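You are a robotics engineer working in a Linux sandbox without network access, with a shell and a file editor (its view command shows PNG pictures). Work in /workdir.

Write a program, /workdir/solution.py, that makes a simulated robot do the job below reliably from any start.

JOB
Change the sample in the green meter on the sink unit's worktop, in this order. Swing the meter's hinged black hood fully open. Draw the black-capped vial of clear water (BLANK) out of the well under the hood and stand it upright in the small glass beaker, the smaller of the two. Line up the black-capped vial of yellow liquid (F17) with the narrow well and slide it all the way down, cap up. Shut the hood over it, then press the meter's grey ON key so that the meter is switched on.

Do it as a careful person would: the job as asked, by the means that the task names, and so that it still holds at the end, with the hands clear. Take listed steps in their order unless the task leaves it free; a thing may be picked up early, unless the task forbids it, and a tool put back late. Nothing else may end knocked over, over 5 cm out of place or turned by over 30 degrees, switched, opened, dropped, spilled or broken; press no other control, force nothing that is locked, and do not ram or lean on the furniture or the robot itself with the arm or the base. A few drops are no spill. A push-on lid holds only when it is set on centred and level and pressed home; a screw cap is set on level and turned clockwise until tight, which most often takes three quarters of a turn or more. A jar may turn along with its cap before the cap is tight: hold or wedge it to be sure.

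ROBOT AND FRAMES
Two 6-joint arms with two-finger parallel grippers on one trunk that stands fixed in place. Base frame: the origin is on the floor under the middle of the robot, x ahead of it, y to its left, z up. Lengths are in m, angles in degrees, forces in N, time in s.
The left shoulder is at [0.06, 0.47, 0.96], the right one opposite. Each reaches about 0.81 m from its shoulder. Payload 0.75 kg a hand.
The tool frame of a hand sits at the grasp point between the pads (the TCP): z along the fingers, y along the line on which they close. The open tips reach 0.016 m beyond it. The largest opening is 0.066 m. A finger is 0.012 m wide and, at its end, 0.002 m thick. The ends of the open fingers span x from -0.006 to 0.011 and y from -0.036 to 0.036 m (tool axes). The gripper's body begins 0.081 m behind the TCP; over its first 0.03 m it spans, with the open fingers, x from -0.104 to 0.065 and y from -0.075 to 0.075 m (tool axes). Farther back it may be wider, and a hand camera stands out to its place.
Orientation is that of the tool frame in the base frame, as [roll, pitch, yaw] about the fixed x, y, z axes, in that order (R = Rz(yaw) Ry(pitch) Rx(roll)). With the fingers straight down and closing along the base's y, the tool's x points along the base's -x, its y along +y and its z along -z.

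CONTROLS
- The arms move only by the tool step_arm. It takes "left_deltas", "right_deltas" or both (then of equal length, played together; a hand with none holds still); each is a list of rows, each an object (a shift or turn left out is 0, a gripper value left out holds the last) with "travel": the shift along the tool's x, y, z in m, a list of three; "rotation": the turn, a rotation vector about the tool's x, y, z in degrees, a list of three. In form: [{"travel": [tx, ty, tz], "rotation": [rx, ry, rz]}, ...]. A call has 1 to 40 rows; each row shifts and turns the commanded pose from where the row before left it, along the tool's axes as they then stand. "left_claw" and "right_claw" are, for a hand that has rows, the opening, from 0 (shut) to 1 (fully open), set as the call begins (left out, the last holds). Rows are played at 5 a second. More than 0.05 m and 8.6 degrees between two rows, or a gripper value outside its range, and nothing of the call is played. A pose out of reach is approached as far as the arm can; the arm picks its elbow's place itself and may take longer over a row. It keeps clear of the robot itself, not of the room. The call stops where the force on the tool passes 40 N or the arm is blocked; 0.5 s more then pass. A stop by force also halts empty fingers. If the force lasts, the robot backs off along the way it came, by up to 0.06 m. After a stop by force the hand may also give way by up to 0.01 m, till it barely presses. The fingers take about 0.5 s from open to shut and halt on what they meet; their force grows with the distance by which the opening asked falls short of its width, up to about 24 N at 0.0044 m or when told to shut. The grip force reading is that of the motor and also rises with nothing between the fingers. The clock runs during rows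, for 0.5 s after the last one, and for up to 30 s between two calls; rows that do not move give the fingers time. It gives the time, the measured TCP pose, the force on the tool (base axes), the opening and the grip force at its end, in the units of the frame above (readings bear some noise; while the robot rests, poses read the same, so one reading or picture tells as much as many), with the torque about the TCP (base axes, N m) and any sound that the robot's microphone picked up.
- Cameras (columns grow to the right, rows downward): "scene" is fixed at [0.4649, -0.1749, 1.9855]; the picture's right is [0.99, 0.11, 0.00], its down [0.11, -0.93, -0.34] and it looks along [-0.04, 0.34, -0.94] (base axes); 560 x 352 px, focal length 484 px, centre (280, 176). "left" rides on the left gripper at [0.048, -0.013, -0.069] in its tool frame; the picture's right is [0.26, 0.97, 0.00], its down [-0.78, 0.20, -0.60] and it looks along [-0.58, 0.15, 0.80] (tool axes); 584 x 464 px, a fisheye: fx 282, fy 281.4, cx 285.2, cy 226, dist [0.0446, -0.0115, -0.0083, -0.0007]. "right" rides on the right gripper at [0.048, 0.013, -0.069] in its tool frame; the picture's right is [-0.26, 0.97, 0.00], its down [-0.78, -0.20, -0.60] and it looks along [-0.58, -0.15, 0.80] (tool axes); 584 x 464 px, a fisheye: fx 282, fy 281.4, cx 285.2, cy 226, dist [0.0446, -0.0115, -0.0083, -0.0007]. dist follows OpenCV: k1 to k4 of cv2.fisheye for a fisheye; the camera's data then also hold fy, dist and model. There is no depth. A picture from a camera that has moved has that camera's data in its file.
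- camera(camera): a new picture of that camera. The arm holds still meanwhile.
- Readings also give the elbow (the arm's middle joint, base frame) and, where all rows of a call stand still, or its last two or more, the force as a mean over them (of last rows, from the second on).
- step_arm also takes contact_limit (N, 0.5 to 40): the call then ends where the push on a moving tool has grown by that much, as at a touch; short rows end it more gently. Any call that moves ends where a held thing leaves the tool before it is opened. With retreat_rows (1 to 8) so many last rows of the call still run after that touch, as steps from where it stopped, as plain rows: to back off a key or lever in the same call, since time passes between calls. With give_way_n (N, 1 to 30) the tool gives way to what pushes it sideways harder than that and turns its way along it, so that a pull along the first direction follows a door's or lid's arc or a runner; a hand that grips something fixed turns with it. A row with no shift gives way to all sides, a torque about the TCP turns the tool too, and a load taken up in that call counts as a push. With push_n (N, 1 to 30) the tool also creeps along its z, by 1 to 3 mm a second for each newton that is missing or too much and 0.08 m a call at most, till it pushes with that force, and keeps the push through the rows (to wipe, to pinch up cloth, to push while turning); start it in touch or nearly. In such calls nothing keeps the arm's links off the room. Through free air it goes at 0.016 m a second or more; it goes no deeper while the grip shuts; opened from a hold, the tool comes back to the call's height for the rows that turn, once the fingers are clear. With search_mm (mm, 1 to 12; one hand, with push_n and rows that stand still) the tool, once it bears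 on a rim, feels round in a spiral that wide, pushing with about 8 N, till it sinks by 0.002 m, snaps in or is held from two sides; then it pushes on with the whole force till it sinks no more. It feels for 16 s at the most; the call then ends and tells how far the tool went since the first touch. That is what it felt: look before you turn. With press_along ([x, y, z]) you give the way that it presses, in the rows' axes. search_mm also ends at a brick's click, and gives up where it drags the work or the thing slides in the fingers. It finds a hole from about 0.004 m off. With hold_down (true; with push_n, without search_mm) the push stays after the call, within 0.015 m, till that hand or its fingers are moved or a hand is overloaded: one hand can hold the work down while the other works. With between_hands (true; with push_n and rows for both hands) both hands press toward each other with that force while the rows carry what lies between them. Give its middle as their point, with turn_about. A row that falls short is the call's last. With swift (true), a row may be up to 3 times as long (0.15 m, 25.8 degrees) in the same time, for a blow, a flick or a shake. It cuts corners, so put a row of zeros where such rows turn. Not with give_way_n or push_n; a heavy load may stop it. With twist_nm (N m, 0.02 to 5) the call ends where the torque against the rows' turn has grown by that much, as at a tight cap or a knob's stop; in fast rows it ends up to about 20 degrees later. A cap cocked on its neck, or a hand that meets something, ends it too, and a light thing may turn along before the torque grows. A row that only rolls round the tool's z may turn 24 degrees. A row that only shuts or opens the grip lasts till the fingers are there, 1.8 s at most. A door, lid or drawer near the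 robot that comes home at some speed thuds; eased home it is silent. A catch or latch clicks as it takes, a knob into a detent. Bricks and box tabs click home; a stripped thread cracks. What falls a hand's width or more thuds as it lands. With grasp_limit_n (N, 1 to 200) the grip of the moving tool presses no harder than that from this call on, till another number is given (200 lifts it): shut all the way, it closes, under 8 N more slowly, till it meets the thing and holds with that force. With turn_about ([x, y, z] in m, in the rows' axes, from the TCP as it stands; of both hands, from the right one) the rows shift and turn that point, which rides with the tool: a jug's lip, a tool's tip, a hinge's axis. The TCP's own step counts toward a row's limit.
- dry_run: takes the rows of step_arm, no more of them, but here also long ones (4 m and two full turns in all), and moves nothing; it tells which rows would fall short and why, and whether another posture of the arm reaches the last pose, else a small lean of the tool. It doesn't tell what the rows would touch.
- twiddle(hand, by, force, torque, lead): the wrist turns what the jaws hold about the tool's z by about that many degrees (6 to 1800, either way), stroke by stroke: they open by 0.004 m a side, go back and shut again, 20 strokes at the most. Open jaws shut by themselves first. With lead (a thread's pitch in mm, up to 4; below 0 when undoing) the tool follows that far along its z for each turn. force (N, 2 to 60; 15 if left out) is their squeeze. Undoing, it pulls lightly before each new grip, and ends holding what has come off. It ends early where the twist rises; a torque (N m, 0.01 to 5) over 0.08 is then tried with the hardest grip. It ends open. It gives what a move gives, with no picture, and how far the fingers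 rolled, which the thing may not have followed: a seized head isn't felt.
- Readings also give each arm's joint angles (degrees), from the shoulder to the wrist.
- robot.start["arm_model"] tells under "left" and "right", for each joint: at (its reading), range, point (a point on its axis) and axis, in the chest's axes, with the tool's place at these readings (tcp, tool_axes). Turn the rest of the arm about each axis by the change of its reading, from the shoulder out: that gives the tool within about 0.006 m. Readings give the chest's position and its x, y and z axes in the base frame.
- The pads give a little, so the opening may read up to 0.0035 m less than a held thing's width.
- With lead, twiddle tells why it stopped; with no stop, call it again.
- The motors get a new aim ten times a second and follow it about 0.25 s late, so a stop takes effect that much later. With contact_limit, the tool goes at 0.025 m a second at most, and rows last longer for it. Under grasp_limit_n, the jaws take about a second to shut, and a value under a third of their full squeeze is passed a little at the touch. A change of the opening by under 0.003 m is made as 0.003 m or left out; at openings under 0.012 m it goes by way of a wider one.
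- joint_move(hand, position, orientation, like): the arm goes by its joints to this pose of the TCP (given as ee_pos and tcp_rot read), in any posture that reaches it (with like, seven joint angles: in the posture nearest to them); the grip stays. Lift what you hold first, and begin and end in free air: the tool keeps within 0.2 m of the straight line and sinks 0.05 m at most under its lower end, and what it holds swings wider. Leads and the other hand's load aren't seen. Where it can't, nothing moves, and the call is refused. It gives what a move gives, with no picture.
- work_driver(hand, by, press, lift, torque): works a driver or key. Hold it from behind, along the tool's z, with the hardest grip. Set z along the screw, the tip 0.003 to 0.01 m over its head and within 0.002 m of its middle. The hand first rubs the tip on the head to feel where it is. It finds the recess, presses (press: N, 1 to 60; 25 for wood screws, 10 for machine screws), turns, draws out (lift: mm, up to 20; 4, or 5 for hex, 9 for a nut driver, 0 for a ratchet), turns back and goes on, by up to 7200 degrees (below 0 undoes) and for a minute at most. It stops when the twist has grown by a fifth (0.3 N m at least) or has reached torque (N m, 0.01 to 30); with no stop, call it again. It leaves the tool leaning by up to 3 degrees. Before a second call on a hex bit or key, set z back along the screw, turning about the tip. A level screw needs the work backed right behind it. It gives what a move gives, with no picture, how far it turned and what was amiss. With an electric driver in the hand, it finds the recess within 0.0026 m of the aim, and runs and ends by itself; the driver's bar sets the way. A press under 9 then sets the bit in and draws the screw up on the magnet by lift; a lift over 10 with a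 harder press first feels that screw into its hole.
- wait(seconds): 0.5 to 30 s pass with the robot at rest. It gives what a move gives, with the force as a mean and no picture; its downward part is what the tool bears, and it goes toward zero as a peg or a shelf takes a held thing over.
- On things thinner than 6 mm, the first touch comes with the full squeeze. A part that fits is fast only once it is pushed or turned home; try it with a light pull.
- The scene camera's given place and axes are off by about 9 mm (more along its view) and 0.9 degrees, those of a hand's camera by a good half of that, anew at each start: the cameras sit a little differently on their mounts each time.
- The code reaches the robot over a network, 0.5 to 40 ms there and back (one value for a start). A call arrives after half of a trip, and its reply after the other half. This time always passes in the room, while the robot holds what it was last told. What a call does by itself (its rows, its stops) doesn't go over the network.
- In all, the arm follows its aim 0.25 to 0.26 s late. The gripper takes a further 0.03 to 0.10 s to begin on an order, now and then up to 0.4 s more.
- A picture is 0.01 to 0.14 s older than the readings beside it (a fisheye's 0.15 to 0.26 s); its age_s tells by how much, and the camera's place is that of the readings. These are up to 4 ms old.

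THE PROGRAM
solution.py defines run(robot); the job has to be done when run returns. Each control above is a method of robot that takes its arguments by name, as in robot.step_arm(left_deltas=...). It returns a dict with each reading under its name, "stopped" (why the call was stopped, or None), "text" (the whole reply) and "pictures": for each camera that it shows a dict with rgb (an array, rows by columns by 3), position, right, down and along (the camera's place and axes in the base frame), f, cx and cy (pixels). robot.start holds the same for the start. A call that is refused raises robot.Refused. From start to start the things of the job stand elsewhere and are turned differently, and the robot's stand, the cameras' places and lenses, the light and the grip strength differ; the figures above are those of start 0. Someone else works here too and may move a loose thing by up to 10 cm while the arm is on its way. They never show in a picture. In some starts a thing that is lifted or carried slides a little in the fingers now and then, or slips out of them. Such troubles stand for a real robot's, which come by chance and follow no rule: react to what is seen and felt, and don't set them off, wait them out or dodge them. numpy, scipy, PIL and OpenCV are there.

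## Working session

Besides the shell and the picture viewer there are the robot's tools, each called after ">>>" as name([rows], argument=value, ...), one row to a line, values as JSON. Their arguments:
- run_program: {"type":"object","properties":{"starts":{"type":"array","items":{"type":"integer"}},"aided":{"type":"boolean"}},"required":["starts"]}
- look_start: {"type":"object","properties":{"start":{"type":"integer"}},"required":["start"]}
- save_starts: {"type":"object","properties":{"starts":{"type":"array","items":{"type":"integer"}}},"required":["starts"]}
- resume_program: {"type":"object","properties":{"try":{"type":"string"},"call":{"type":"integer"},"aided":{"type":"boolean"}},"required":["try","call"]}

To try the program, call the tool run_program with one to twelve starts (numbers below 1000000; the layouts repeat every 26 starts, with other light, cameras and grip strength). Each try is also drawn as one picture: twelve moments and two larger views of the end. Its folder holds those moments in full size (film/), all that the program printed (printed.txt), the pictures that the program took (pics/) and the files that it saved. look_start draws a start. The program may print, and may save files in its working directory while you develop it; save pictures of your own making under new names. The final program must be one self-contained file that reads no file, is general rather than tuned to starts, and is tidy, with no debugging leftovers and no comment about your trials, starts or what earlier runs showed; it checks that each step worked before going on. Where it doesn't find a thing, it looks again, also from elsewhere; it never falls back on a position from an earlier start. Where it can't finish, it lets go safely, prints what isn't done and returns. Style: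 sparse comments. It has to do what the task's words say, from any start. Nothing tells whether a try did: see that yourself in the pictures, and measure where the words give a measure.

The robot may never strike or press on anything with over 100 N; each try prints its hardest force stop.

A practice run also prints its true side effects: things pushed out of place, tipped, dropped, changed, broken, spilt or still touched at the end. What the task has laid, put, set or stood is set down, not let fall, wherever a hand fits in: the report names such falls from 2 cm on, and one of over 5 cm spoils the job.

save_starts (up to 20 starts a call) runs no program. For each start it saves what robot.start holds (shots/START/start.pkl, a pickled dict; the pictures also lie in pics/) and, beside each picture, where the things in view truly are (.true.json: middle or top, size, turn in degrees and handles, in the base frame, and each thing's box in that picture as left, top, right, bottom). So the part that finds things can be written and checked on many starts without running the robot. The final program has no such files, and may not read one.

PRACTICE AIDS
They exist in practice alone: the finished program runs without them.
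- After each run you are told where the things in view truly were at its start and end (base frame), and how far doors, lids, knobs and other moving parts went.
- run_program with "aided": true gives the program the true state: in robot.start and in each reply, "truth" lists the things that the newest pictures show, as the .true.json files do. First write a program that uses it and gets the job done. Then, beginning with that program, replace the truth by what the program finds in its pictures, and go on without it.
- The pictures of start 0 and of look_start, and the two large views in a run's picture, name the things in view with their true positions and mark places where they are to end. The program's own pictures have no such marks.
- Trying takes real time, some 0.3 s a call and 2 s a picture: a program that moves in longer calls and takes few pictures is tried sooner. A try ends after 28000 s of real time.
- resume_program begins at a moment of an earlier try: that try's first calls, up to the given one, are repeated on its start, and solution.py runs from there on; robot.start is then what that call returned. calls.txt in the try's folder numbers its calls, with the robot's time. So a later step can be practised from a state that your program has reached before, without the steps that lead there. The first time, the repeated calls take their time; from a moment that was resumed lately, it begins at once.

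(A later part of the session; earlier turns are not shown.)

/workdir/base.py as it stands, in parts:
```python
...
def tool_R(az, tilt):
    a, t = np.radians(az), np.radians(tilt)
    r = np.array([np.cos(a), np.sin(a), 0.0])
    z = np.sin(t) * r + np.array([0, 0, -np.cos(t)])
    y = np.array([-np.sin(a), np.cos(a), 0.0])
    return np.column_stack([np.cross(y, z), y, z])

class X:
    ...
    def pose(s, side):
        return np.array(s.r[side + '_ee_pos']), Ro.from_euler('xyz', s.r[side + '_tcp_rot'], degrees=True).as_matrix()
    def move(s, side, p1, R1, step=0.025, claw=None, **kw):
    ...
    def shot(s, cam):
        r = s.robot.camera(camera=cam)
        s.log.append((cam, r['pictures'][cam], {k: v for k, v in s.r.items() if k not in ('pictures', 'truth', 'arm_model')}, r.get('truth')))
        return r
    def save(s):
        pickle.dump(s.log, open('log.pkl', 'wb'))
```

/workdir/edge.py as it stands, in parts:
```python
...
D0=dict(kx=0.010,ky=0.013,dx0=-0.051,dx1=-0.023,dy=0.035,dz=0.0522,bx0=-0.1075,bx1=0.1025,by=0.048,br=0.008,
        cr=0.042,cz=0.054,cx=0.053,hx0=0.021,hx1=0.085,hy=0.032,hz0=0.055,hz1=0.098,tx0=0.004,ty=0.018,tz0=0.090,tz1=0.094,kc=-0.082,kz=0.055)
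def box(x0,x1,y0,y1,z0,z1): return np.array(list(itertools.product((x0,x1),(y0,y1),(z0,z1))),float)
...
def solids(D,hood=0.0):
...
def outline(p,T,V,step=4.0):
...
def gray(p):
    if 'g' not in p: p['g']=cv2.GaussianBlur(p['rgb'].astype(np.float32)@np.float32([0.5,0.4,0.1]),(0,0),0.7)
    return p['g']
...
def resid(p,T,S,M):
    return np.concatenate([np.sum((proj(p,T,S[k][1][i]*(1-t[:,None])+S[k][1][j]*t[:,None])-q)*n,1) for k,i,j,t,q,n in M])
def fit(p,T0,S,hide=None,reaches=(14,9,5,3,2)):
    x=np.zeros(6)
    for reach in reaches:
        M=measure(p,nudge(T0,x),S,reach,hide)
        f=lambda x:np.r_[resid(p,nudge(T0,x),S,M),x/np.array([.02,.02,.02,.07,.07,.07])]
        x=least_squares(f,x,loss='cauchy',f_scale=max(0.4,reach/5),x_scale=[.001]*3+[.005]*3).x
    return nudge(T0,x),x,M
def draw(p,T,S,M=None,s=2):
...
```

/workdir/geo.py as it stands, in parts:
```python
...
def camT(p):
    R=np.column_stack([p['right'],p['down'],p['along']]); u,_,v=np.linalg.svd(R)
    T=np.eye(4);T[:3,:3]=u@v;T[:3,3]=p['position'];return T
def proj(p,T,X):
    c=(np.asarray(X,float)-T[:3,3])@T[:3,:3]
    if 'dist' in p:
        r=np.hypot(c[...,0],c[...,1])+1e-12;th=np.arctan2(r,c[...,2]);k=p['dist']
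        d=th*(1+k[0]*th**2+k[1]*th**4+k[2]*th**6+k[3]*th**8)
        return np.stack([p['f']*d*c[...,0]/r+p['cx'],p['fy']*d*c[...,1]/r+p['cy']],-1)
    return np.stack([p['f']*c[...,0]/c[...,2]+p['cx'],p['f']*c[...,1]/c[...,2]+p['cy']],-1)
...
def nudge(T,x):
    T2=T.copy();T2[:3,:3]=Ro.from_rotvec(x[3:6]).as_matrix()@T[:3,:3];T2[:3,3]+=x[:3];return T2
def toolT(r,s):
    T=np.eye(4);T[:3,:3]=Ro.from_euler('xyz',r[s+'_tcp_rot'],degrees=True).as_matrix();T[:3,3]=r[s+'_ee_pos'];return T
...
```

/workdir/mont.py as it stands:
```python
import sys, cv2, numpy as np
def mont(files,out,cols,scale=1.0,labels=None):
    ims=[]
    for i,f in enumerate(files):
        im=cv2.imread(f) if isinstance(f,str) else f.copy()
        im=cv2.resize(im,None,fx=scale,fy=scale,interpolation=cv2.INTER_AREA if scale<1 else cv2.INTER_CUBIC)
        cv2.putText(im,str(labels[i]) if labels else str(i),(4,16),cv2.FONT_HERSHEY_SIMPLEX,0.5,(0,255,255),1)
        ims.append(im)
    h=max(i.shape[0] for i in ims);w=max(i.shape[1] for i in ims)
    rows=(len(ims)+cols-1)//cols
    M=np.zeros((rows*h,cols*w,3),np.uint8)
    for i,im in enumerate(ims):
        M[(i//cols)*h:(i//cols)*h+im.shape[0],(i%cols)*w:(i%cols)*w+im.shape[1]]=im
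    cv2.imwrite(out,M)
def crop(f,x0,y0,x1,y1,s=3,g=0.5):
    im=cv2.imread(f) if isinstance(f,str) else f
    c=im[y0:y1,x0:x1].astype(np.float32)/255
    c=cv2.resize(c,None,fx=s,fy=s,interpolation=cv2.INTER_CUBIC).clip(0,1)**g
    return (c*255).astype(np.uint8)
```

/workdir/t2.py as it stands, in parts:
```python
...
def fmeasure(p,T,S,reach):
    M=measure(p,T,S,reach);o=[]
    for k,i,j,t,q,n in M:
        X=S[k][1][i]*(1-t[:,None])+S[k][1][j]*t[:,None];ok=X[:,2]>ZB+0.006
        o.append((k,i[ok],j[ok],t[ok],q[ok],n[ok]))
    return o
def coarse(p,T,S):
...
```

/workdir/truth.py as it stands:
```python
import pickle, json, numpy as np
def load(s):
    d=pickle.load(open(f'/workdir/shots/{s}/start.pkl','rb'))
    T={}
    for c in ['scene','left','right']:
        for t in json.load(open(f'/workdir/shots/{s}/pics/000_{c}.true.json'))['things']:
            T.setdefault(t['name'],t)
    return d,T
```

```bash
cd /workdir && cat > t4.py <<'E'
from edge import *
from mont import *
from truth import *
import t2,time
from t2 import coarse,fmeasure
t2.ZB=-0.028
def fingers(op):
    h=op/2
    return [('f',np.array([[x,s*(h+y),0.016] for x in(-0.001,0.0088) for y in(0,0.0019)]+[[x,s*(h+y),-0.028] for x in(-0.0167,0.0176) for y in(0.0043,0.0212)]),-1,3) for s in(-1,1)]
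def fmask(p,Tc,op):
    m=np.zeros((464,584),np.uint8);h=op/2
    for s in(-1,1):
        for V in (np.array([[x,s*(h+y),0.016] for x in(-0.001,0.0088) for y in(0,0.0019)]+[[x,s*(h+y),-0.065] for x in(-0.03,0.025) for y in(0.007,0.036)]),
                  box(0.0,0.033,s*(h+0.005),s*(h+0.028),-0.065,-0.04)):
            i,j,t=outline(p,Tc,V);cv2.fillPoly(m,[np.round(proj(p,Tc,V[i]*(1-t[:,None])+V[j]*t[:,None])).astype(np.int32)],1)
    return cv2.dilate(m,np.ones((9,9),np.uint8))
sig=np.array([.004]*3+[.007]*3)
def mount(p,T,op):
    S=fingers(op);x=np.r_[coarse(p,T,S)[:3,3]-T[:3,3],0,0,0]
    for reach in(5,3,2):
        M=fmeasure(p,nudge(T,x),S,reach)
        def f(x):
            rr=resid(p,nudge(T,x),S,M);c=max(.4,reach/5)
            return np.r_[np.sign(rr)*c*np.sqrt(np.log1p((rr/c)**2)),x/sig]
        x=least_squares(f,x,x_scale=0.001).x
    return nudge(T,x)
D=dict(D0);D.update({'kx': 0.0098, 'ky': 0.0126, 'dx0': -0.0521, 'dx1': -0.0225, 'dy': 0.0359, 'dz': 0.0522, 'bx0': -0.1074, 'bx1': 0.1074, 'by': 0.0478, 'br': 0.0081, 'cr': 0.0429, 'cz': 0.0522, 'cx': 0.0528, 'hx0': 0.0193, 'hx1': 0.0863, 'hy': 0.0336, 'hz0': 0.0516, 'hz1': 0.0944, 'tx0': 0.0033, 'ty': 0.0168, 'tz0': 0.0904, 'tz1': 0.0946, 'kc': -0.083, 'kz': 0.055})
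def shift_search(p,T,S,hide,span=0.16):
    Xs=[];ns=[];sg=[]
    for name,V,s,_ in S:
        if name in('disc','tab'):continue
        i,j,t=outline(p,T,V,6);X=V[i]*(1-t[:,None])+V[j]*t[:,None];uv=proj(p,T,X)
        tg=np.roll(uv,-1,0)-np.roll(uv,1,0);n=np.stack([tg[:,1],-tg[:,0]],1);n/=np.linalg.norm(n,axis=1,keepdims=True)
        if np.sum(n*(uv-uv.mean(0)))<0:n=-n
        Xs.append(X);ns.append(n*s)
    X=np.concatenate(Xs);n=np.concatenate(ns);g=cv2.GaussianBlur(gray(p),(0,0),1.5)
    a=np.arange(-span,span,0.01);c=np.array(list(itertools.product(a,a,[0])))@T[:3,:3].T
    Rs=Ro.from_rotvec(c).as_matrix()
    uv=proj(p,T,np.einsum('kji,nj->kni',Rs,X-T[:3,3])+T[:3,3])
    s=lambda q,g=g:cv2.remap(g,q[...,0].astype(np.float32),q[...,1].astype(np.float32),cv2.INTER_LINEAR,borderMode=cv2.BORDER_REPLICATE)
    o,i=s(uv+3*n),s(uv-3*n);sc=(np.clip((i-o)/(o+i+10),-0.1,0.25)*(s(uv,hide)==0)).mean(1)
    return nudge(T,np.r_[0,0,0,c[np.argmax(sc)]])
if __name__=='__main__':
    S=solids(D);ims=[];out=[]
    for s in range(40):
        d,Tr=load(s)
        if 'meter power key' not in Tr: continue
        O=np.r_[np.array(Tr['meter power key']['centre'][:2])+[0.0825,-0.02],0.91]
        for side in('left','right'):
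            if abs(d[side+'_ee_pos'][1]-O[1])>0.25: continue
            p=d['pictures'][side];E=toolT(d,side);Tc=mount(p,np.linalg.inv(E)@camT(p),d[side+'_opening'])
            hide=fmask(p,Tc,d[side+'_opening']);T=E@Tc;T[:3,3]-=O
            T1=shift_search(p,T,S,hide);T1,x,M=fit(p,T1,S,hide)
            r=resid(p,T1,S,M);T1b=T1.copy();T1b[:3,3]+=O;E1=T1b@np.linalg.inv(Tc)
            print(s,side,len(r),np.sum(np.abs(r)<.5),np.round((E1[:3,3]-E[:3,3])*1000,1),np.round(np.degrees(Ro.from_matrix(E1[:3,:3]@E[:3,:3].T).as_rotvec()),1),round(d[side+'_joint angles'][0]))
            im=draw(p,T1,S,M,1);im[hide>0]//=2;ims.append(im)
    mont(ims[:9],'v/a.png',3)
E
time python3 t4.py
```

```text
0 left 167 160 [-1.5 -2.9 -0.3] [-0.3 -1.4  0.3] 49
1 left 150 144 [-5.2 -5.9  7.8] [-3.6 -2.8  3.2] 19
2 left 141 135 [-0.5 -9.2  6.4] [ 2.6 -3.2  0.3] 50
3 left 182 181 [-2.3 -5.6 -0.2] [-1.  -1.6 -0.9] 60
4 left 181 179 [4.3 5.4 6.7] [ 5.5 -1.1 -0.1] 49
5 left 165 160 [-4.9 -7.1 10. ] [-0.6 -0.6  4.6] 60
5 right 68 66 [-0.2 -5.4 -0.8] [-0.2  1.7  0.3] 60
6 left 157 157 [-4.2 -1.1  0.5] [-2.2  0.5  2.1] 60
7 right 59 55 [-6.8  6.9  6.7] [ 1.7 -1.1  1.9] 60
8 left 196 196 [-3.2 -7.1 -0.4] [-0.5 -3.   2.8] 49
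9 left 121 113 [-5.3 -0.3  7.4] [-1.9  0.3  2.5] 37
10 left 173 161 [ 0.8 -1.9  0.5] [ 1.  -2.4  1.1] 49
12 right 59 58 [ 0.1 -4.3 -1.3] [-0.4  1.1 -1. ] 36
13 left 164 158 [-2.4  1.9  0.7] [-1.1  1.1  0.1] 35
14 left 192 189 [-8.5 -6.   9.3] [-5.4  0.1  0.8] 37
15 left 190 189 [-1.8 -2.6  0.5] [-0.8 -0.5  4.4] 37
16 left 148 148 [ 3.2  0.4 -0.1] [ 2.2 -2.   2.3] 49
17 left 187 187 [0.6 3.9 0.7] [ 0.1  1.  -2.8] 49
18 left 174 171 [-1.5  3.2  0.8] [-1.2  3.  -1.3] 30
19 left 215 215 [-6.  -6.7  1.8] [-3.3 -0.6 -0.4] 49
20 left 184 166 [-1. -4.  0.] [ 0.3 -1.2 -2. ] 49
21 left 180 179 [-2.5 -0.9 -0.5] [-1.4  1.  -2.4] 60
21 right 32 30 [-2.4 -2.5  0.4] [0.4 0.6 2.8] 60
22 left 141 138 [-1.4  0.6  2.1] [-0.5  1.  -1.7] 49
23 left 192 189 [ 2.3 -0.   8.1] [ 3.2 -0.9  0.6] 49
24 left 131 125 [-0.1 -2.6  7.2] [ 3.7 -0.  -0.6] 37
25 left 185 178 [-1.6 -1.3  0.4] [-3.1 -1.  -2.2] 17
26 left 181 178 [-1.1 -3.4 -1.3] [-0.1 -1.1  0.3] 49
27 left 174 171 [-4.1 -7.6  7.7] [-2.9 -2.2  3.2] 23
28 left 134 119 [-0.6 -6.9  6. ] [ 1.8 -3.3  0. ] 49
28 right 25 25 [-0.1 -3.  -2.6] [ 0.8  0.1 -1.2] 60
29 left 170 170 [-2.  -5.2 -0.8] [-1.1 -1.5 -0.9] 60
29 right 78 75 [-1.3  3.7 -3.1] [ 1.  -1.7 -2.7] 60
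30 left 112 111 [ 5.8 10.7 -0.7] [ 5.4  0.6 -1.2] 36
31 left 144 136 [-4.3 -7.3  9.5] [-0.8 -0.4  4.6] 60
31 right 81 80 [ 0.5 -5.4 -0.5] [-0.2  1.5  0.4] 60
32 right 23 22 [1.3 1.4 0.2] [-0.2 -1.2  3.4] 60
33 left 117 115 [-2.3 -8.4 -1.2] [-0.7 -2.5 -0. ] 60
33 right 64 63 [-4.8  2.3 -2. ] [ 2.  -0.9  3.1] 60
34 left 150 144 [-5.2 -7.5  8.5] [-0.4 -3.   3.9] 37
35 left 190 189 [-2.1 -0.1  2.6] [-1.2  0.5  1.2] 49
36 left 113 111 [ 0.8 -1.3 -0. ] [ 2.3 -2.3  1.7] 37
37 left 182 179 [3.2 5.  0.8] [ 0.6  1.  -2.5] 60
38 right 112 111 [ 1.  -3.9 -1.2] [-0.5  1.2 -1. ] 37
39 left 189 185 [-1.6  0.1  1. ] [-0.4  1.2  0.4] 36
real	0m12.348s
user	0m11.546s
sys	0m0.909s
```

View /workdir/v/a.png

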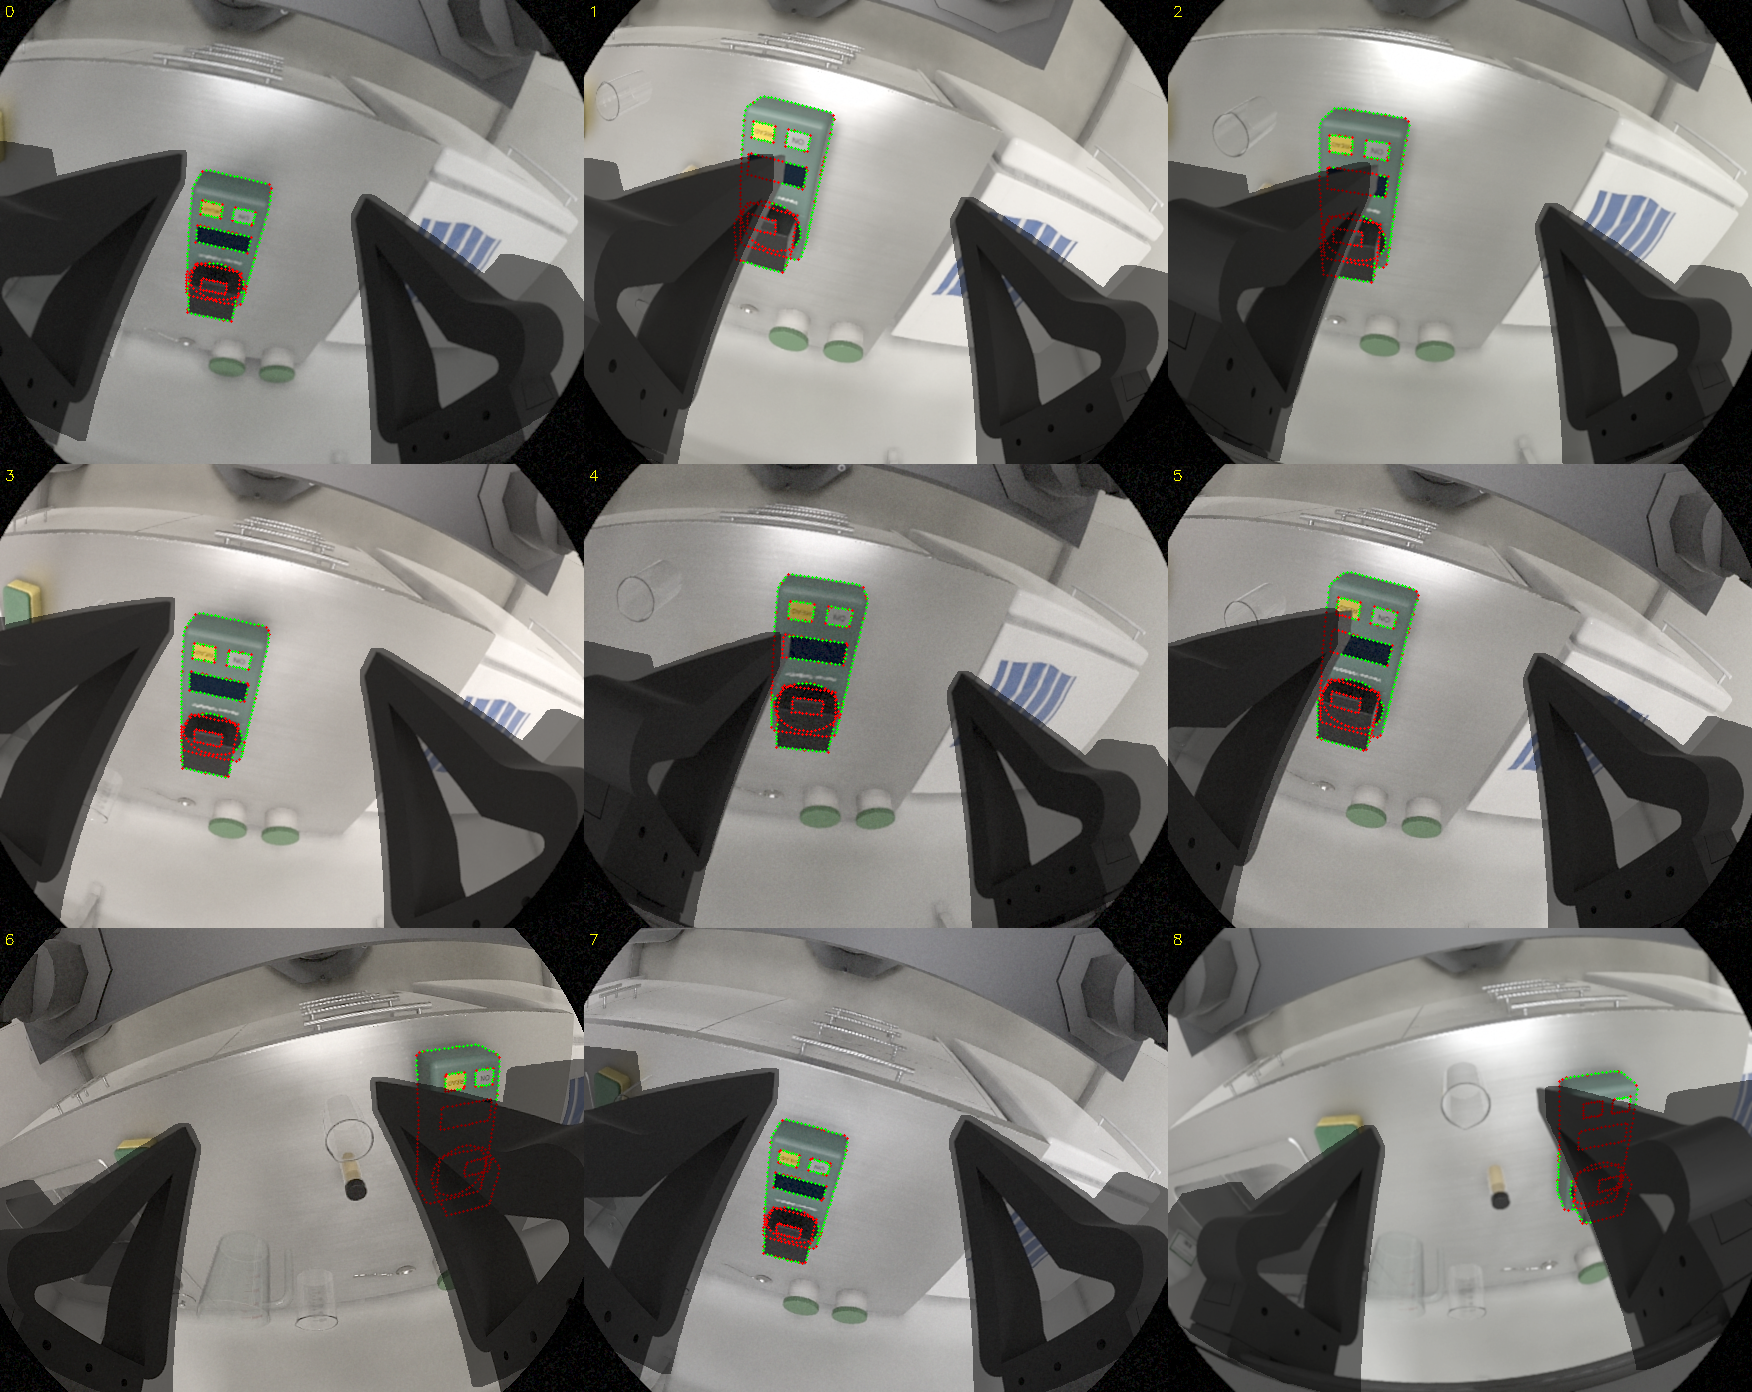

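```bash
cd /workdir && cat base.py - > solution.py <<'E'

def run(robot):
    x = X(robot)
    pickle.dump({k: v for k, v in robot.start.items()}, open('start.pkl', 'wb'))
    M = np.array(x.T['meter power key']['centre']) + [0.0825, -0.02, 0]
    rng = np.random.default_rng(1)
    for side, sh in (('left', np.array([0.06, 0.47, 0.96])), ('right', np.array([0.06, -0.47, 0.96]))):
        p0, R0 = x.pose(side)
        n = 0
        for k in range(4000):
            p = np.array([M[0] + rng.uniform(-0.14, 0.06), M[1] + rng.uniform(-0.2, 0.12), rng.uniform(1.05, 1.12)])
            az = np.degrees(np.arctan2(p[1] - sh[1], p[0] - sh[0])) + rng.uniform(-10, 10) + (rng.random() < 0.3) * np.sign(sh[1]) * 30
            tilt = rng.uniform(0, 50)
            R = tool_R(az, tilt)
            if np.linalg.norm(p - 0.2 * R[:, 2] - sh) > 0.58: continue
            cam = p + R @ [0.048, 0, -0.069]
            v = R.T @ (M - cam); v /= np.linalg.norm(v)
            if abs(v[1]) > 0.35 or v @ [-0.35, 0, 0.94] < 0.85: continue
            x.move(side, p, R)
            x.shot(side)
            n += 1
            if n == (16 if side == 'left' else 8): break
        x.move(side, sh + [0.25, 0, 0.2], tool_R(0, 0))
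    x.save()
E
```

```text
(no output)
```

>>> run_program(starts=[4,5,7], aided=true)

```text
start 4: the program ran to its end; ended at 49 s after 50 calls; force stops 0; side effects: none; picture: runs/006_start4/film.png
truly, at the start (base frame, m): meter hood middle [0.487, 0.2, 0.99], turned to -0.0 degrees (shut 0.0, open 100.0); small beaker middle [0.352, -0.007, 0.946], turned 119.0 degrees; sample vial middle [0.469, 0.05, 0.945], turned 90.0 degrees; meter well top [0.489, 0.2, 0.922], turned 0.0 degrees; meter power key middle [0.354, 0.22, 0.963], slid to -0.0 (shut 0.0, open 0.002); meter read key middle [0.354, 0.18, 0.963], slid to -0.0 (shut 0.0, open 0.002); turbidity meter middle [0.436, 0.2, 0.936], turned 0.0 degrees; vial cap middle [0.469, 0.05, 0.977], turned 90.0 degrees; sponge middle [0.4, -0.25, 0.926]
truly, at the end (base frame, m): meter hood middle [0.487, 0.2, 0.99], turned to -0.0 degrees (shut 0.0, open 100.0); small beaker middle [0.352, -0.007, 0.946], turned 119.0 degrees; sample vial middle [0.469, 0.05, 0.945], turned 90.0 degrees; meter well top [0.489, 0.2, 0.922], turned 0.0 degrees; meter power key middle [0.354, 0.22, 0.963], slid to -0.0 (shut 0.0, open 0.002); sponge middle [0.4, -0.25, 0.926]; meter read key middle [0.354, 0.18, 0.963], slid to -0.0 (shut 0.0, open 0.002); turbidity meter middle [0.436, 0.2, 0.936], turned 0.0 degrees; dish cloth middle [0.534, 0.653, 0.851], its own corners [[0.665, 0.529, 0.851], [0.662, 0.767, 0.853], [0.419, 0.768, 0.851], [0.422, 0.531, 0.852]], 100% lying open
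truly, parts that move: meter hood turns from 0 (shut) to 100 (open) degrees: -0 at the start, -0 to -0 on the way, -0 at the end; meter power key slides from 0 (shut) to 2 (open) mm: -0 at the start, -0 to -0 on the way, -0 at the end; meter read key slides from 0 (shut) to 2 (open) mm: -0 at the start, -0 to -0 on the way, -0 at the end; top sink unit drawer slides from 0 (shut) to 475 (open) mm: 0 at the start, 0 to 0 on the way, 0 at the end; second sink unit drawer slides from 0 (shut) to 475 (open) mm: 0 at the start, 0 to 0 on the way, 0 at the end
7.0, -9.6, 8.1]
move left [0.3395 0.2046 1.1064] err [-4.3436  3.714   2.2462] [-0.5 -1.2 -0.4] None [-8.4, 9.8, -9.6]
move left [0.3177 0.2026 1.0766] err [ 4.7158 -5.1112 -2.7297] [1.  0.9 0.3] None [8.2, -11.5, 6.4]
move left [0.47   0.2023 1.1067] err [-4.4641  2.6168  4.8808] [-0.9 -0.3 -0.1] None [-20.7, 11.5, -15.7]
move left [0.4138 0.2687 1.1009] err [ 7.1963 -3.3991 -7.0532] [ 0.6  1.1 -0.2] None [15.2, -9.0, 7.4]
move left [0.4344 0.1601 1.0554] err [-4.026   6.9859  9.5041] [-0.4 -1.2 -0.2] None [-15.3, 13.4, -11.0]
move left [0.3977 0.2512 1.0707] err [ 2.887  -8.1273 -9.0505] [0.4 0.8 0.5] None [14.5, -10.4, 7.0]
move left [0.4216 0.222  1.0865] err [-0.2523  1.6407  1.9932] [ 0.3  0.3 -0.3] None [12.2, -9.0, 5.3]
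move left [0.3367 0.3162 1.1031] err [-1.7406  0.67   -4.7814] [-0.7 -0.1 -0.1] None [0.0, -1.6, -9.5]
move left [0.4461 0.1417 1.0646] err [-0.1436  4.9076 11.6503] [-0.  -0.8  0.3] None [-16.0, 15.8, -12.0]
move left [0.369  0.2435 1.0519] err [ 1.9606 -4.3524 -4.8539] [0.5 0.4 0.2] None [11.1, -10.6, 5.2]
move left [0.4688 0.2344 1.0921] err [-3.2533  1.5445  6.0724] [-0.8 -0.6 -0.1] None [-17.2, 8.4, -12.0]
move left [0.3115 0.3081 1.0878] err [ 4.8578  0.4833 -3.0008] [ 0.4  0.7 -0.1] None [9.7, -4.5, 7.0]
move left [0.3274 0.1633 1.0601] err [-2.9707  1.603   3.0198] [-0.2 -1.  -0.3] None [-8.8, 12.2, -8.4]
move left [0.3824 0.2193 1.0609] err [-2.6928 -2.0651  1.2557] [0.  0.2 0.3] None [-13.0, 10.0, -9.7]
move left [0.31 0.47 1.16] err [  2.6  -0.5 -11.1] [-0.8  1.2 -0.1] None [-0.1, -0.2, -9.6]
move right [0.3005 0.0528 1.0718] err [-0.0342 -5.8981 -7.6678] [-1.6 -0.  -0.5] None [-7.8, -15.2, -6.0]
move right [0.366  0.0265 1.0955] err [-3.0208  5.9149  0.2187] [ 0.6 -0.2  1. ] None [-10.6, -17.5, -8.4]
move right [0.3121 0.0442 1.1025] err [ 4.2851 -1.0119  1.8769] [-0.1 -0.3 -0.2] None [-6.0, -19.9, -9.9]
move right [0.3049 0.0346 1.0863] err [ 0.3417  1.2889 -0.1145] [ 0.   0.1 -0.2] None [-5.6, -21.8, -9.9]
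move right [0.3515 0.0169 1.0935] err [-3.632   1.8435 -0.1463] [ 0.2 -0.2 -0.3] None [-12.5, -20.0, -12.0]
move right [0.318  0.052  1.0987] err [ 5.9677 -4.0989 -0.8289] [-0.3  0.1 -0.3] None [-12.7, -23.7, -13.5]
move right [0.3268 0.0091 1.1106] err [ -0.2772   6.2779 -11.6369] [-1.2  0.7  0.7] None [10.7, 18.7, 8.1]
move right [0.3289 0.0326 1.0747] err [-2.5184 -5.3821  9.8992] [ 0.7 -0.5 -0.5] None [-8.5, -17.0, -7.3]
move right [ 0.31 -0.47  1.16] err [ 1.2  3.2 -6.8] [ 1.9 -0.2  0.4] None [-9.6, 1.0, -12.8]

start 5: the program ran to its end; ended at 48 s after 50 calls; force stops 0; side effects: none; picture: runs/006_start5/film.png
truly, at the start (base frame, m): meter hood middle [0.476, 0.05, 0.99], turned to -0.0 degrees (shut 0.0, open 100.0); small beaker middle [0.384, -0.101, 0.946], turned 144.0 degrees; sample vial middle [0.458, -0.1, 0.945], turned 90.0 degrees; meter well top [0.478, 0.05, 0.922], turned 0.0 degrees; meter power key middle [0.343, 0.07, 0.963], slid to -0.0 (shut 0.0, open 0.002); meter read key middle [0.343, 0.03, 0.963], slid to -0.0 (shut 0.0, open 0.002); vial cap middle [0.458, -0.1, 0.977], turned 90.0 degrees; turbidity meter middle [0.425, 0.05, 0.936], turned 0.0 degrees; sponge middle [0.4, -0.4, 0.926]; waste jug middle [0.618, -0.3, 0.982], turned 100.0 degrees
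truly, at the end (base frame, m): meter hood middle [0.476, 0.05, 0.99], turned to -0.0 degrees (shut 0.0, open 100.0); small beaker middle [0.384, -0.101, 0.946], turned 144.0 degrees; sample vial middle [0.458, -0.1, 0.945], turned 90.0 degrees; meter well top [0.478, 0.05, 0.922], turned 0.0 degrees; meter power key middle [0.343, 0.07, 0.963], slid to -0.0 (shut 0.0, open 0.002); sponge middle [0.4, -0.4, 0.926]; dish cloth middle [0.534, 0.503, 0.851], its own corners [[0.665, 0.379, 0.851], [0.662, 0.617, 0.853], [0.419, 0.618, 0.851], [0.422, 0.381, 0.852]], 100% lying open; waste jug middle [0.618, -0.3, 0.982], turned 100.0 degrees; vial cap middle [0.458, -0.1, 0.977], turned 90.0 degrees
truly, parts that move: meter hood turns from 0 (shut) to 100 (open) degrees: -0 at the start, -0 to -0 on the way, -0 at the end; meter power key slides from 0 (shut) to 2 (open) mm: -0 at the start, -0 to -0 on the way, -0 at the end; meter read key slides from 0 (shut) to 2 (open) mm: -0 at the start, -0 to -0 on the way, -0 at the end; top sink unit drawer slides from 0 (shut) to 475 (open) mm: 0 at the start, 0 to 0 on the way, 0 at the end; second sink unit drawer slides from 0 (shut) to 475 (open) mm: 0 at the start, 0 to 0 on the way, 0 at the end
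 [0.3151 0.1123 1.0978] err [ 2.6156 -5.1806 -8.3301] [ 1.5  0.9 -0. ] None [7.5, -15.9, 5.1]
move left [0.3285 0.0546 1.1064] err [-4.1436  3.214  11.1462] [-1.  -1.3 -0. ] None [-9.0, 16.6, -10.8]
move left [0.4028 0.1187 1.1009] err [ 0.6963  0.6009 -4.7532] [-0.1  0.5  0.2] None [-12.1, 11.8, -12.1]
move left [0.3867 0.1012 1.0707] err [2.387  0.3727 3.7495] [-0.6 -0.2 -0.4] None [-13.4, 17.0, -11.1]
move left [0.4106 0.072  1.0865] err [  0.5477  -5.2593 -14.2068] [2.  1.2 0.3] None [12.0, -13.7, 3.3]
move left [0.3257 0.1662 1.1031] err [ 0.4594  2.87   -3.4814] [-0.5 -0.3 -0. ] None [1.8, 0.4, -8.8]
move left [0.358  0.0935 1.0519] err [-3.4394  5.5476 14.5461] [-0.7 -0.5 -0.3] None [-8.8, 12.6, -5.7]
move left [0.3005 0.1581 1.0878] err [ 5.3578 -8.5167 -7.5008] [0.6 0.4 0.2] None [9.4, -11.1, 6.7]
move left [0.3714 0.0693 1.0609] err [-4.4928  4.4349 10.3557] [-1.1 -0.8 -0.7] None [-14.4, 17.7, -11.4]
move left [0.4119 0.0472 1.0522] err [  1.3496  -3.4428 -15.6457] [1.7 1.4 0.9] None [11.2, -16.5, 2.0]
move left [0.4196 0.0717 1.0615] err [ 2.2387 -0.3159  0.8381] [-0.7 -0.5 -0.2] None [11.2, -14.7, 2.0]
move left [0.3399 0.0344 1.1064] err [-2.357   4.7654 -0.1814] [ 0.6 -0.7  0.2] None [-0.9, 4.3, -8.7]
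move left [0.3281 0.0991 1.0694] err [-2.3329  0.4543 12.0506] [-1.5 -0.4 -0.3] None [-10.0, 13.0, -9.4]
move left [0.4238 0.1166 1.075 ] err [  3.0409  -5.9712 -14.3223] [1.2 1.6 0.2] None [11.0, -13.6, 3.4]
move left [0.31 0.47 1.16] err [-4.2  4.8  1. ] [-2.  -1.5 -0. ] None [-9.6, -1.2, -12.1]
move right [ 0.4483 -0.0007  1.0691] err [-3.0796 -1.1407  7.1748] [ 0.3 -0.  -0.4] None [0.7, 1.0, 6.4]
move right [ 0.4147 -0.0608  1.0998] err [  2.0526   1.7942 -10.3958] [-0.2 -0.1  0.3] None [-10.0, -12.1, -9.3]
move right [ 0.3038 -0.0828  1.1194] err [ 3.4571 -3.5987  5.282 ] [ 0.4 -0.2 -0.4] None [-12.1, -18.6, -14.7]
move right [ 0.3376 -0.0248  1.0873] err [-3.6449  0.5507  1.3672] [-0.4  0.5  0.6] None [-4.2, -9.0, -2.5]
move right [ 0.3063 -0.024   1.0596] err [ 0.3834  1.1079 -1.1033] [ 0.2 -0.8 -0.4] None [-10.8, -20.1, -10.3]
move right [ 0.2895 -0.0972  1.0718] err [ 1.8658  3.7019 -9.3678] [-1.5  1.2  0.4] None [6.8, 12.7, 3.2]
move right [ 0.3023 -0.05    1.0679] err [-0.701  -5.248  10.1351] [ 1.7 -0.8 -0.6] None [-10.2, -16.7, -9.2]
move right [ 0.3596 -0.0454  1.1002] err [  1.7116   5.6144 -16.5915] [-1.9  1.2  0.8] None [12.9, 20.8, 8.3]
move right [ 0.31 -0.47  1.16] err [-6.3 -4.5 -2.7] [ 2.6 -0.7 -0.2] None [-3.5, 0.2, -9.2]

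start 7: the program ran to its end; ended at 50 s after 50 calls; force stops 0; side effects: none; picture: runs/006_start7/film.png
truly, at the start (base frame, m): meter hood middle [0.518, 0.057, 0.99], turned to -0.0 degrees (shut 0.0, open 100.0); small beaker middle [0.344, -0.114, 0.946], turned 167.0 degrees; sample vial middle [0.5, -0.093, 0.945], turned 90.0 degrees; meter power key middle [0.385, 0.077, 0.963], slid to -0.0 (shut 0.0, open 0.002); meter read key middle [0.385, 0.037, 0.963], slid to -0.0 (shut 0.0, open 0.002); vial cap middle [0.5, -0.093, 0.977], turned 90.0 degrees; sponge middle [0.4, -0.3, 0.926]; turbidity meter middle [0.467, 0.057, 0.936], turned 0.0 degrees; dish cloth middle [0.534, 0.603, 0.851], its own corners [[0.665, 0.479, 0.851], [0.662, 0.717, 0.853], [0.419, 0.718, 0.851], [0.422, 0.481, 0.852]], 100% lying open
truly, at the end (base frame, m): meter hood middle [0.518, 0.057, 0.99], turned to -0.0 degrees (shut 0.0, open 100.0); small beaker middle [0.344, -0.114, 0.946], turned 167.0 degrees; sample vial middle [0.5, -0.093, 0.945], turned 90.0 degrees; meter well top [0.52, 0.057, 0.922], turned 0.0 degrees; meter power key middle [0.385, 0.077, 0.963], slid to -0.0 (shut 0.0, open 0.002); sponge middle [0.4, -0.3, 0.926]; dish cloth middle [0.534, 0.603, 0.851], its own corners [[0.665, 0.479, 0.851], [0.662, 0.717, 0.853], [0.419, 0.718, 0.851], [0.422, 0.481, 0.852]], 100% lying open; waste jug middle [0.66, -0.293, 0.982], turned 100.0 degrees
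truly, parts that move: meter hood turns from 0 (shut) to 100 (open) degrees: -0 at the start, -0 to -0 on the way, -0 at the end; meter power key slides from 0 (shut) to 2 (open) mm: -0 at the start, -0 to -0 on the way, -0 at the end; meter read key slides from 0 (shut) to 2 (open) mm: -0 at the start, -0 to -0 on the way, -0 at the end; top sink unit drawer slides from 0 (shut) to 475 (open) mm: 0 at the start, 0 to 0 on the way, 0 at the end; second sink unit drawer slides from 0 (shut) to 475 (open) mm: 0 at the start, 0 to 0 on the way, 0 at the end
, -8.1]
move left [0.3571 0.1193 1.0978] err [  3.7156  -5.1806 -11.1301] [1.4 1.1 0.5] None [7.9, -14.7, 4.8]
move left [0.3705 0.0616 1.1064] err [-4.9436  3.614  12.9462] [-0.8 -1.5 -0.3] None [-9.3, 14.1, -9.9]
move left [0.4448 0.1257 1.1009] err [ 0.8963 -0.8991 -1.9532] [-0.2  0.2  0.4] None [-16.1, 13.4, -11.0]
move left [0.4287 0.1082 1.0707] err [1.687  0.5727 1.7495] [-0.1  0.3 -0.4] None [-16.9, 17.6, -12.2]
move left [0.4526 0.079  1.0865] err [  1.1477  -2.9593 -17.4068] [1.4 1.5 0.1] None [13.7, -13.7, 3.9]
move left [0.3677 0.1732 1.1031] err [-0.2406  0.57   -1.5814] [-0.3 -0.3 -0.1] None [1.0, -1.9, -7.7]
move left [0.4    0.1005 1.0519] err [-3.5394  5.7476 16.0461] [-0.5 -1.   0.2] None [-9.5, 11.1, -5.4]
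move left [0.3425 0.1651 1.0878] err [ 4.3578 -4.8167 -8.7008] [ 0.5  0.4 -0.1] None [10.1, -9.5, 5.5]
move left [0.4539 0.0542 1.0522] err [-5.0504  3.9572 11.5543] [-0.5 -0.2  0. ] None [-9.5, 11.4, -2.3]
move left [0.4616 0.0787 1.0615] err [ 4.6387 -2.1159  4.4381] [-1.1 -0.8  0. ] None [0.2, 1.9, 3.1]
move left [0.3819 0.0414 1.1064] err [  1.143   -0.9346 -17.8814] [1.9 0.6 0.1] None [-3.0, 4.5, -6.2]
move left [0.3701 0.1061 1.0694] err [-1.0329 -1.2457  0.4506] [-0.5  0.3 -0.1] None [-3.0, 3.4, -7.8]
move left [0.4658 0.1236 1.075 ] err [ 0.0409 -2.9712 -3.1223] [ 0.5  0.9 -0.1] None [12.4, -13.7, 2.8]
move left [0.422 0.113 1.095] err [-0.8496  7.1987 13.8935] [-1.4 -1.8  0.3] None [-14.9, 14.0, -11.5]
move left [0.31 0.47 1.16] err [ 4.9 -3.6 -6.1] [-0.5  1.  -0.4] None [9.9, -1.6, 5.5]
move right [ 0.3315 -0.0902  1.0718] err [ 0.9658  1.7019 -5.7678] [-1.   0.6 -0.1] None [8.4, 13.1, 4.3]
move right [ 0.4016 -0.0384  1.1002] err [-3.8884 -4.4856  9.1085] [ 1.3 -0.6  0.4] None [-12.0, -15.1, -10.2]
move right [ 0.3551 -0.0072  1.0874] err [3.9928 0.0464 0.2562] [-0.2 -0.1 -0.9] None [-13.0, -18.6, -10.7]
move right [ 0.397  -0.1165  1.0955] err [ 1.5792  5.8149 -9.5813] [-0.6  1.1  0.6] None [11.0, 11.9, 4.8]
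move right [0.371  0.0161 1.0569] err [-0.5976 -8.3149  8.8456] [ 0.3 -0.5 -0.5] None [-9.5, -14.4, -3.9]
move right [ 0.3762 -0.0487  1.117 ] err [-2.1443  3.3339  0.8041] [ 0.4 -0.4  0.7] None [-8.3, -18.0, -9.8]
move right [0.3541 0.0116 1.0751] err [ 1.4188  0.4858 -0.1693] [-0.4 -0.2 -0.6] None [-12.0, -19.0, -9.2]
move right [ 0.387  -0.0191  1.0618] err [  0.4961   4.8875 -15.2626] [-1.   1.2  0.4] None [11.2, 18.1, 3.9]
move right [ 0.31 -0.47  1.16] err [-6.7 -5.6 -0.8] [ 2.1 -1.1 -0.2] None [-8.2, 1.7, -11.6]
```

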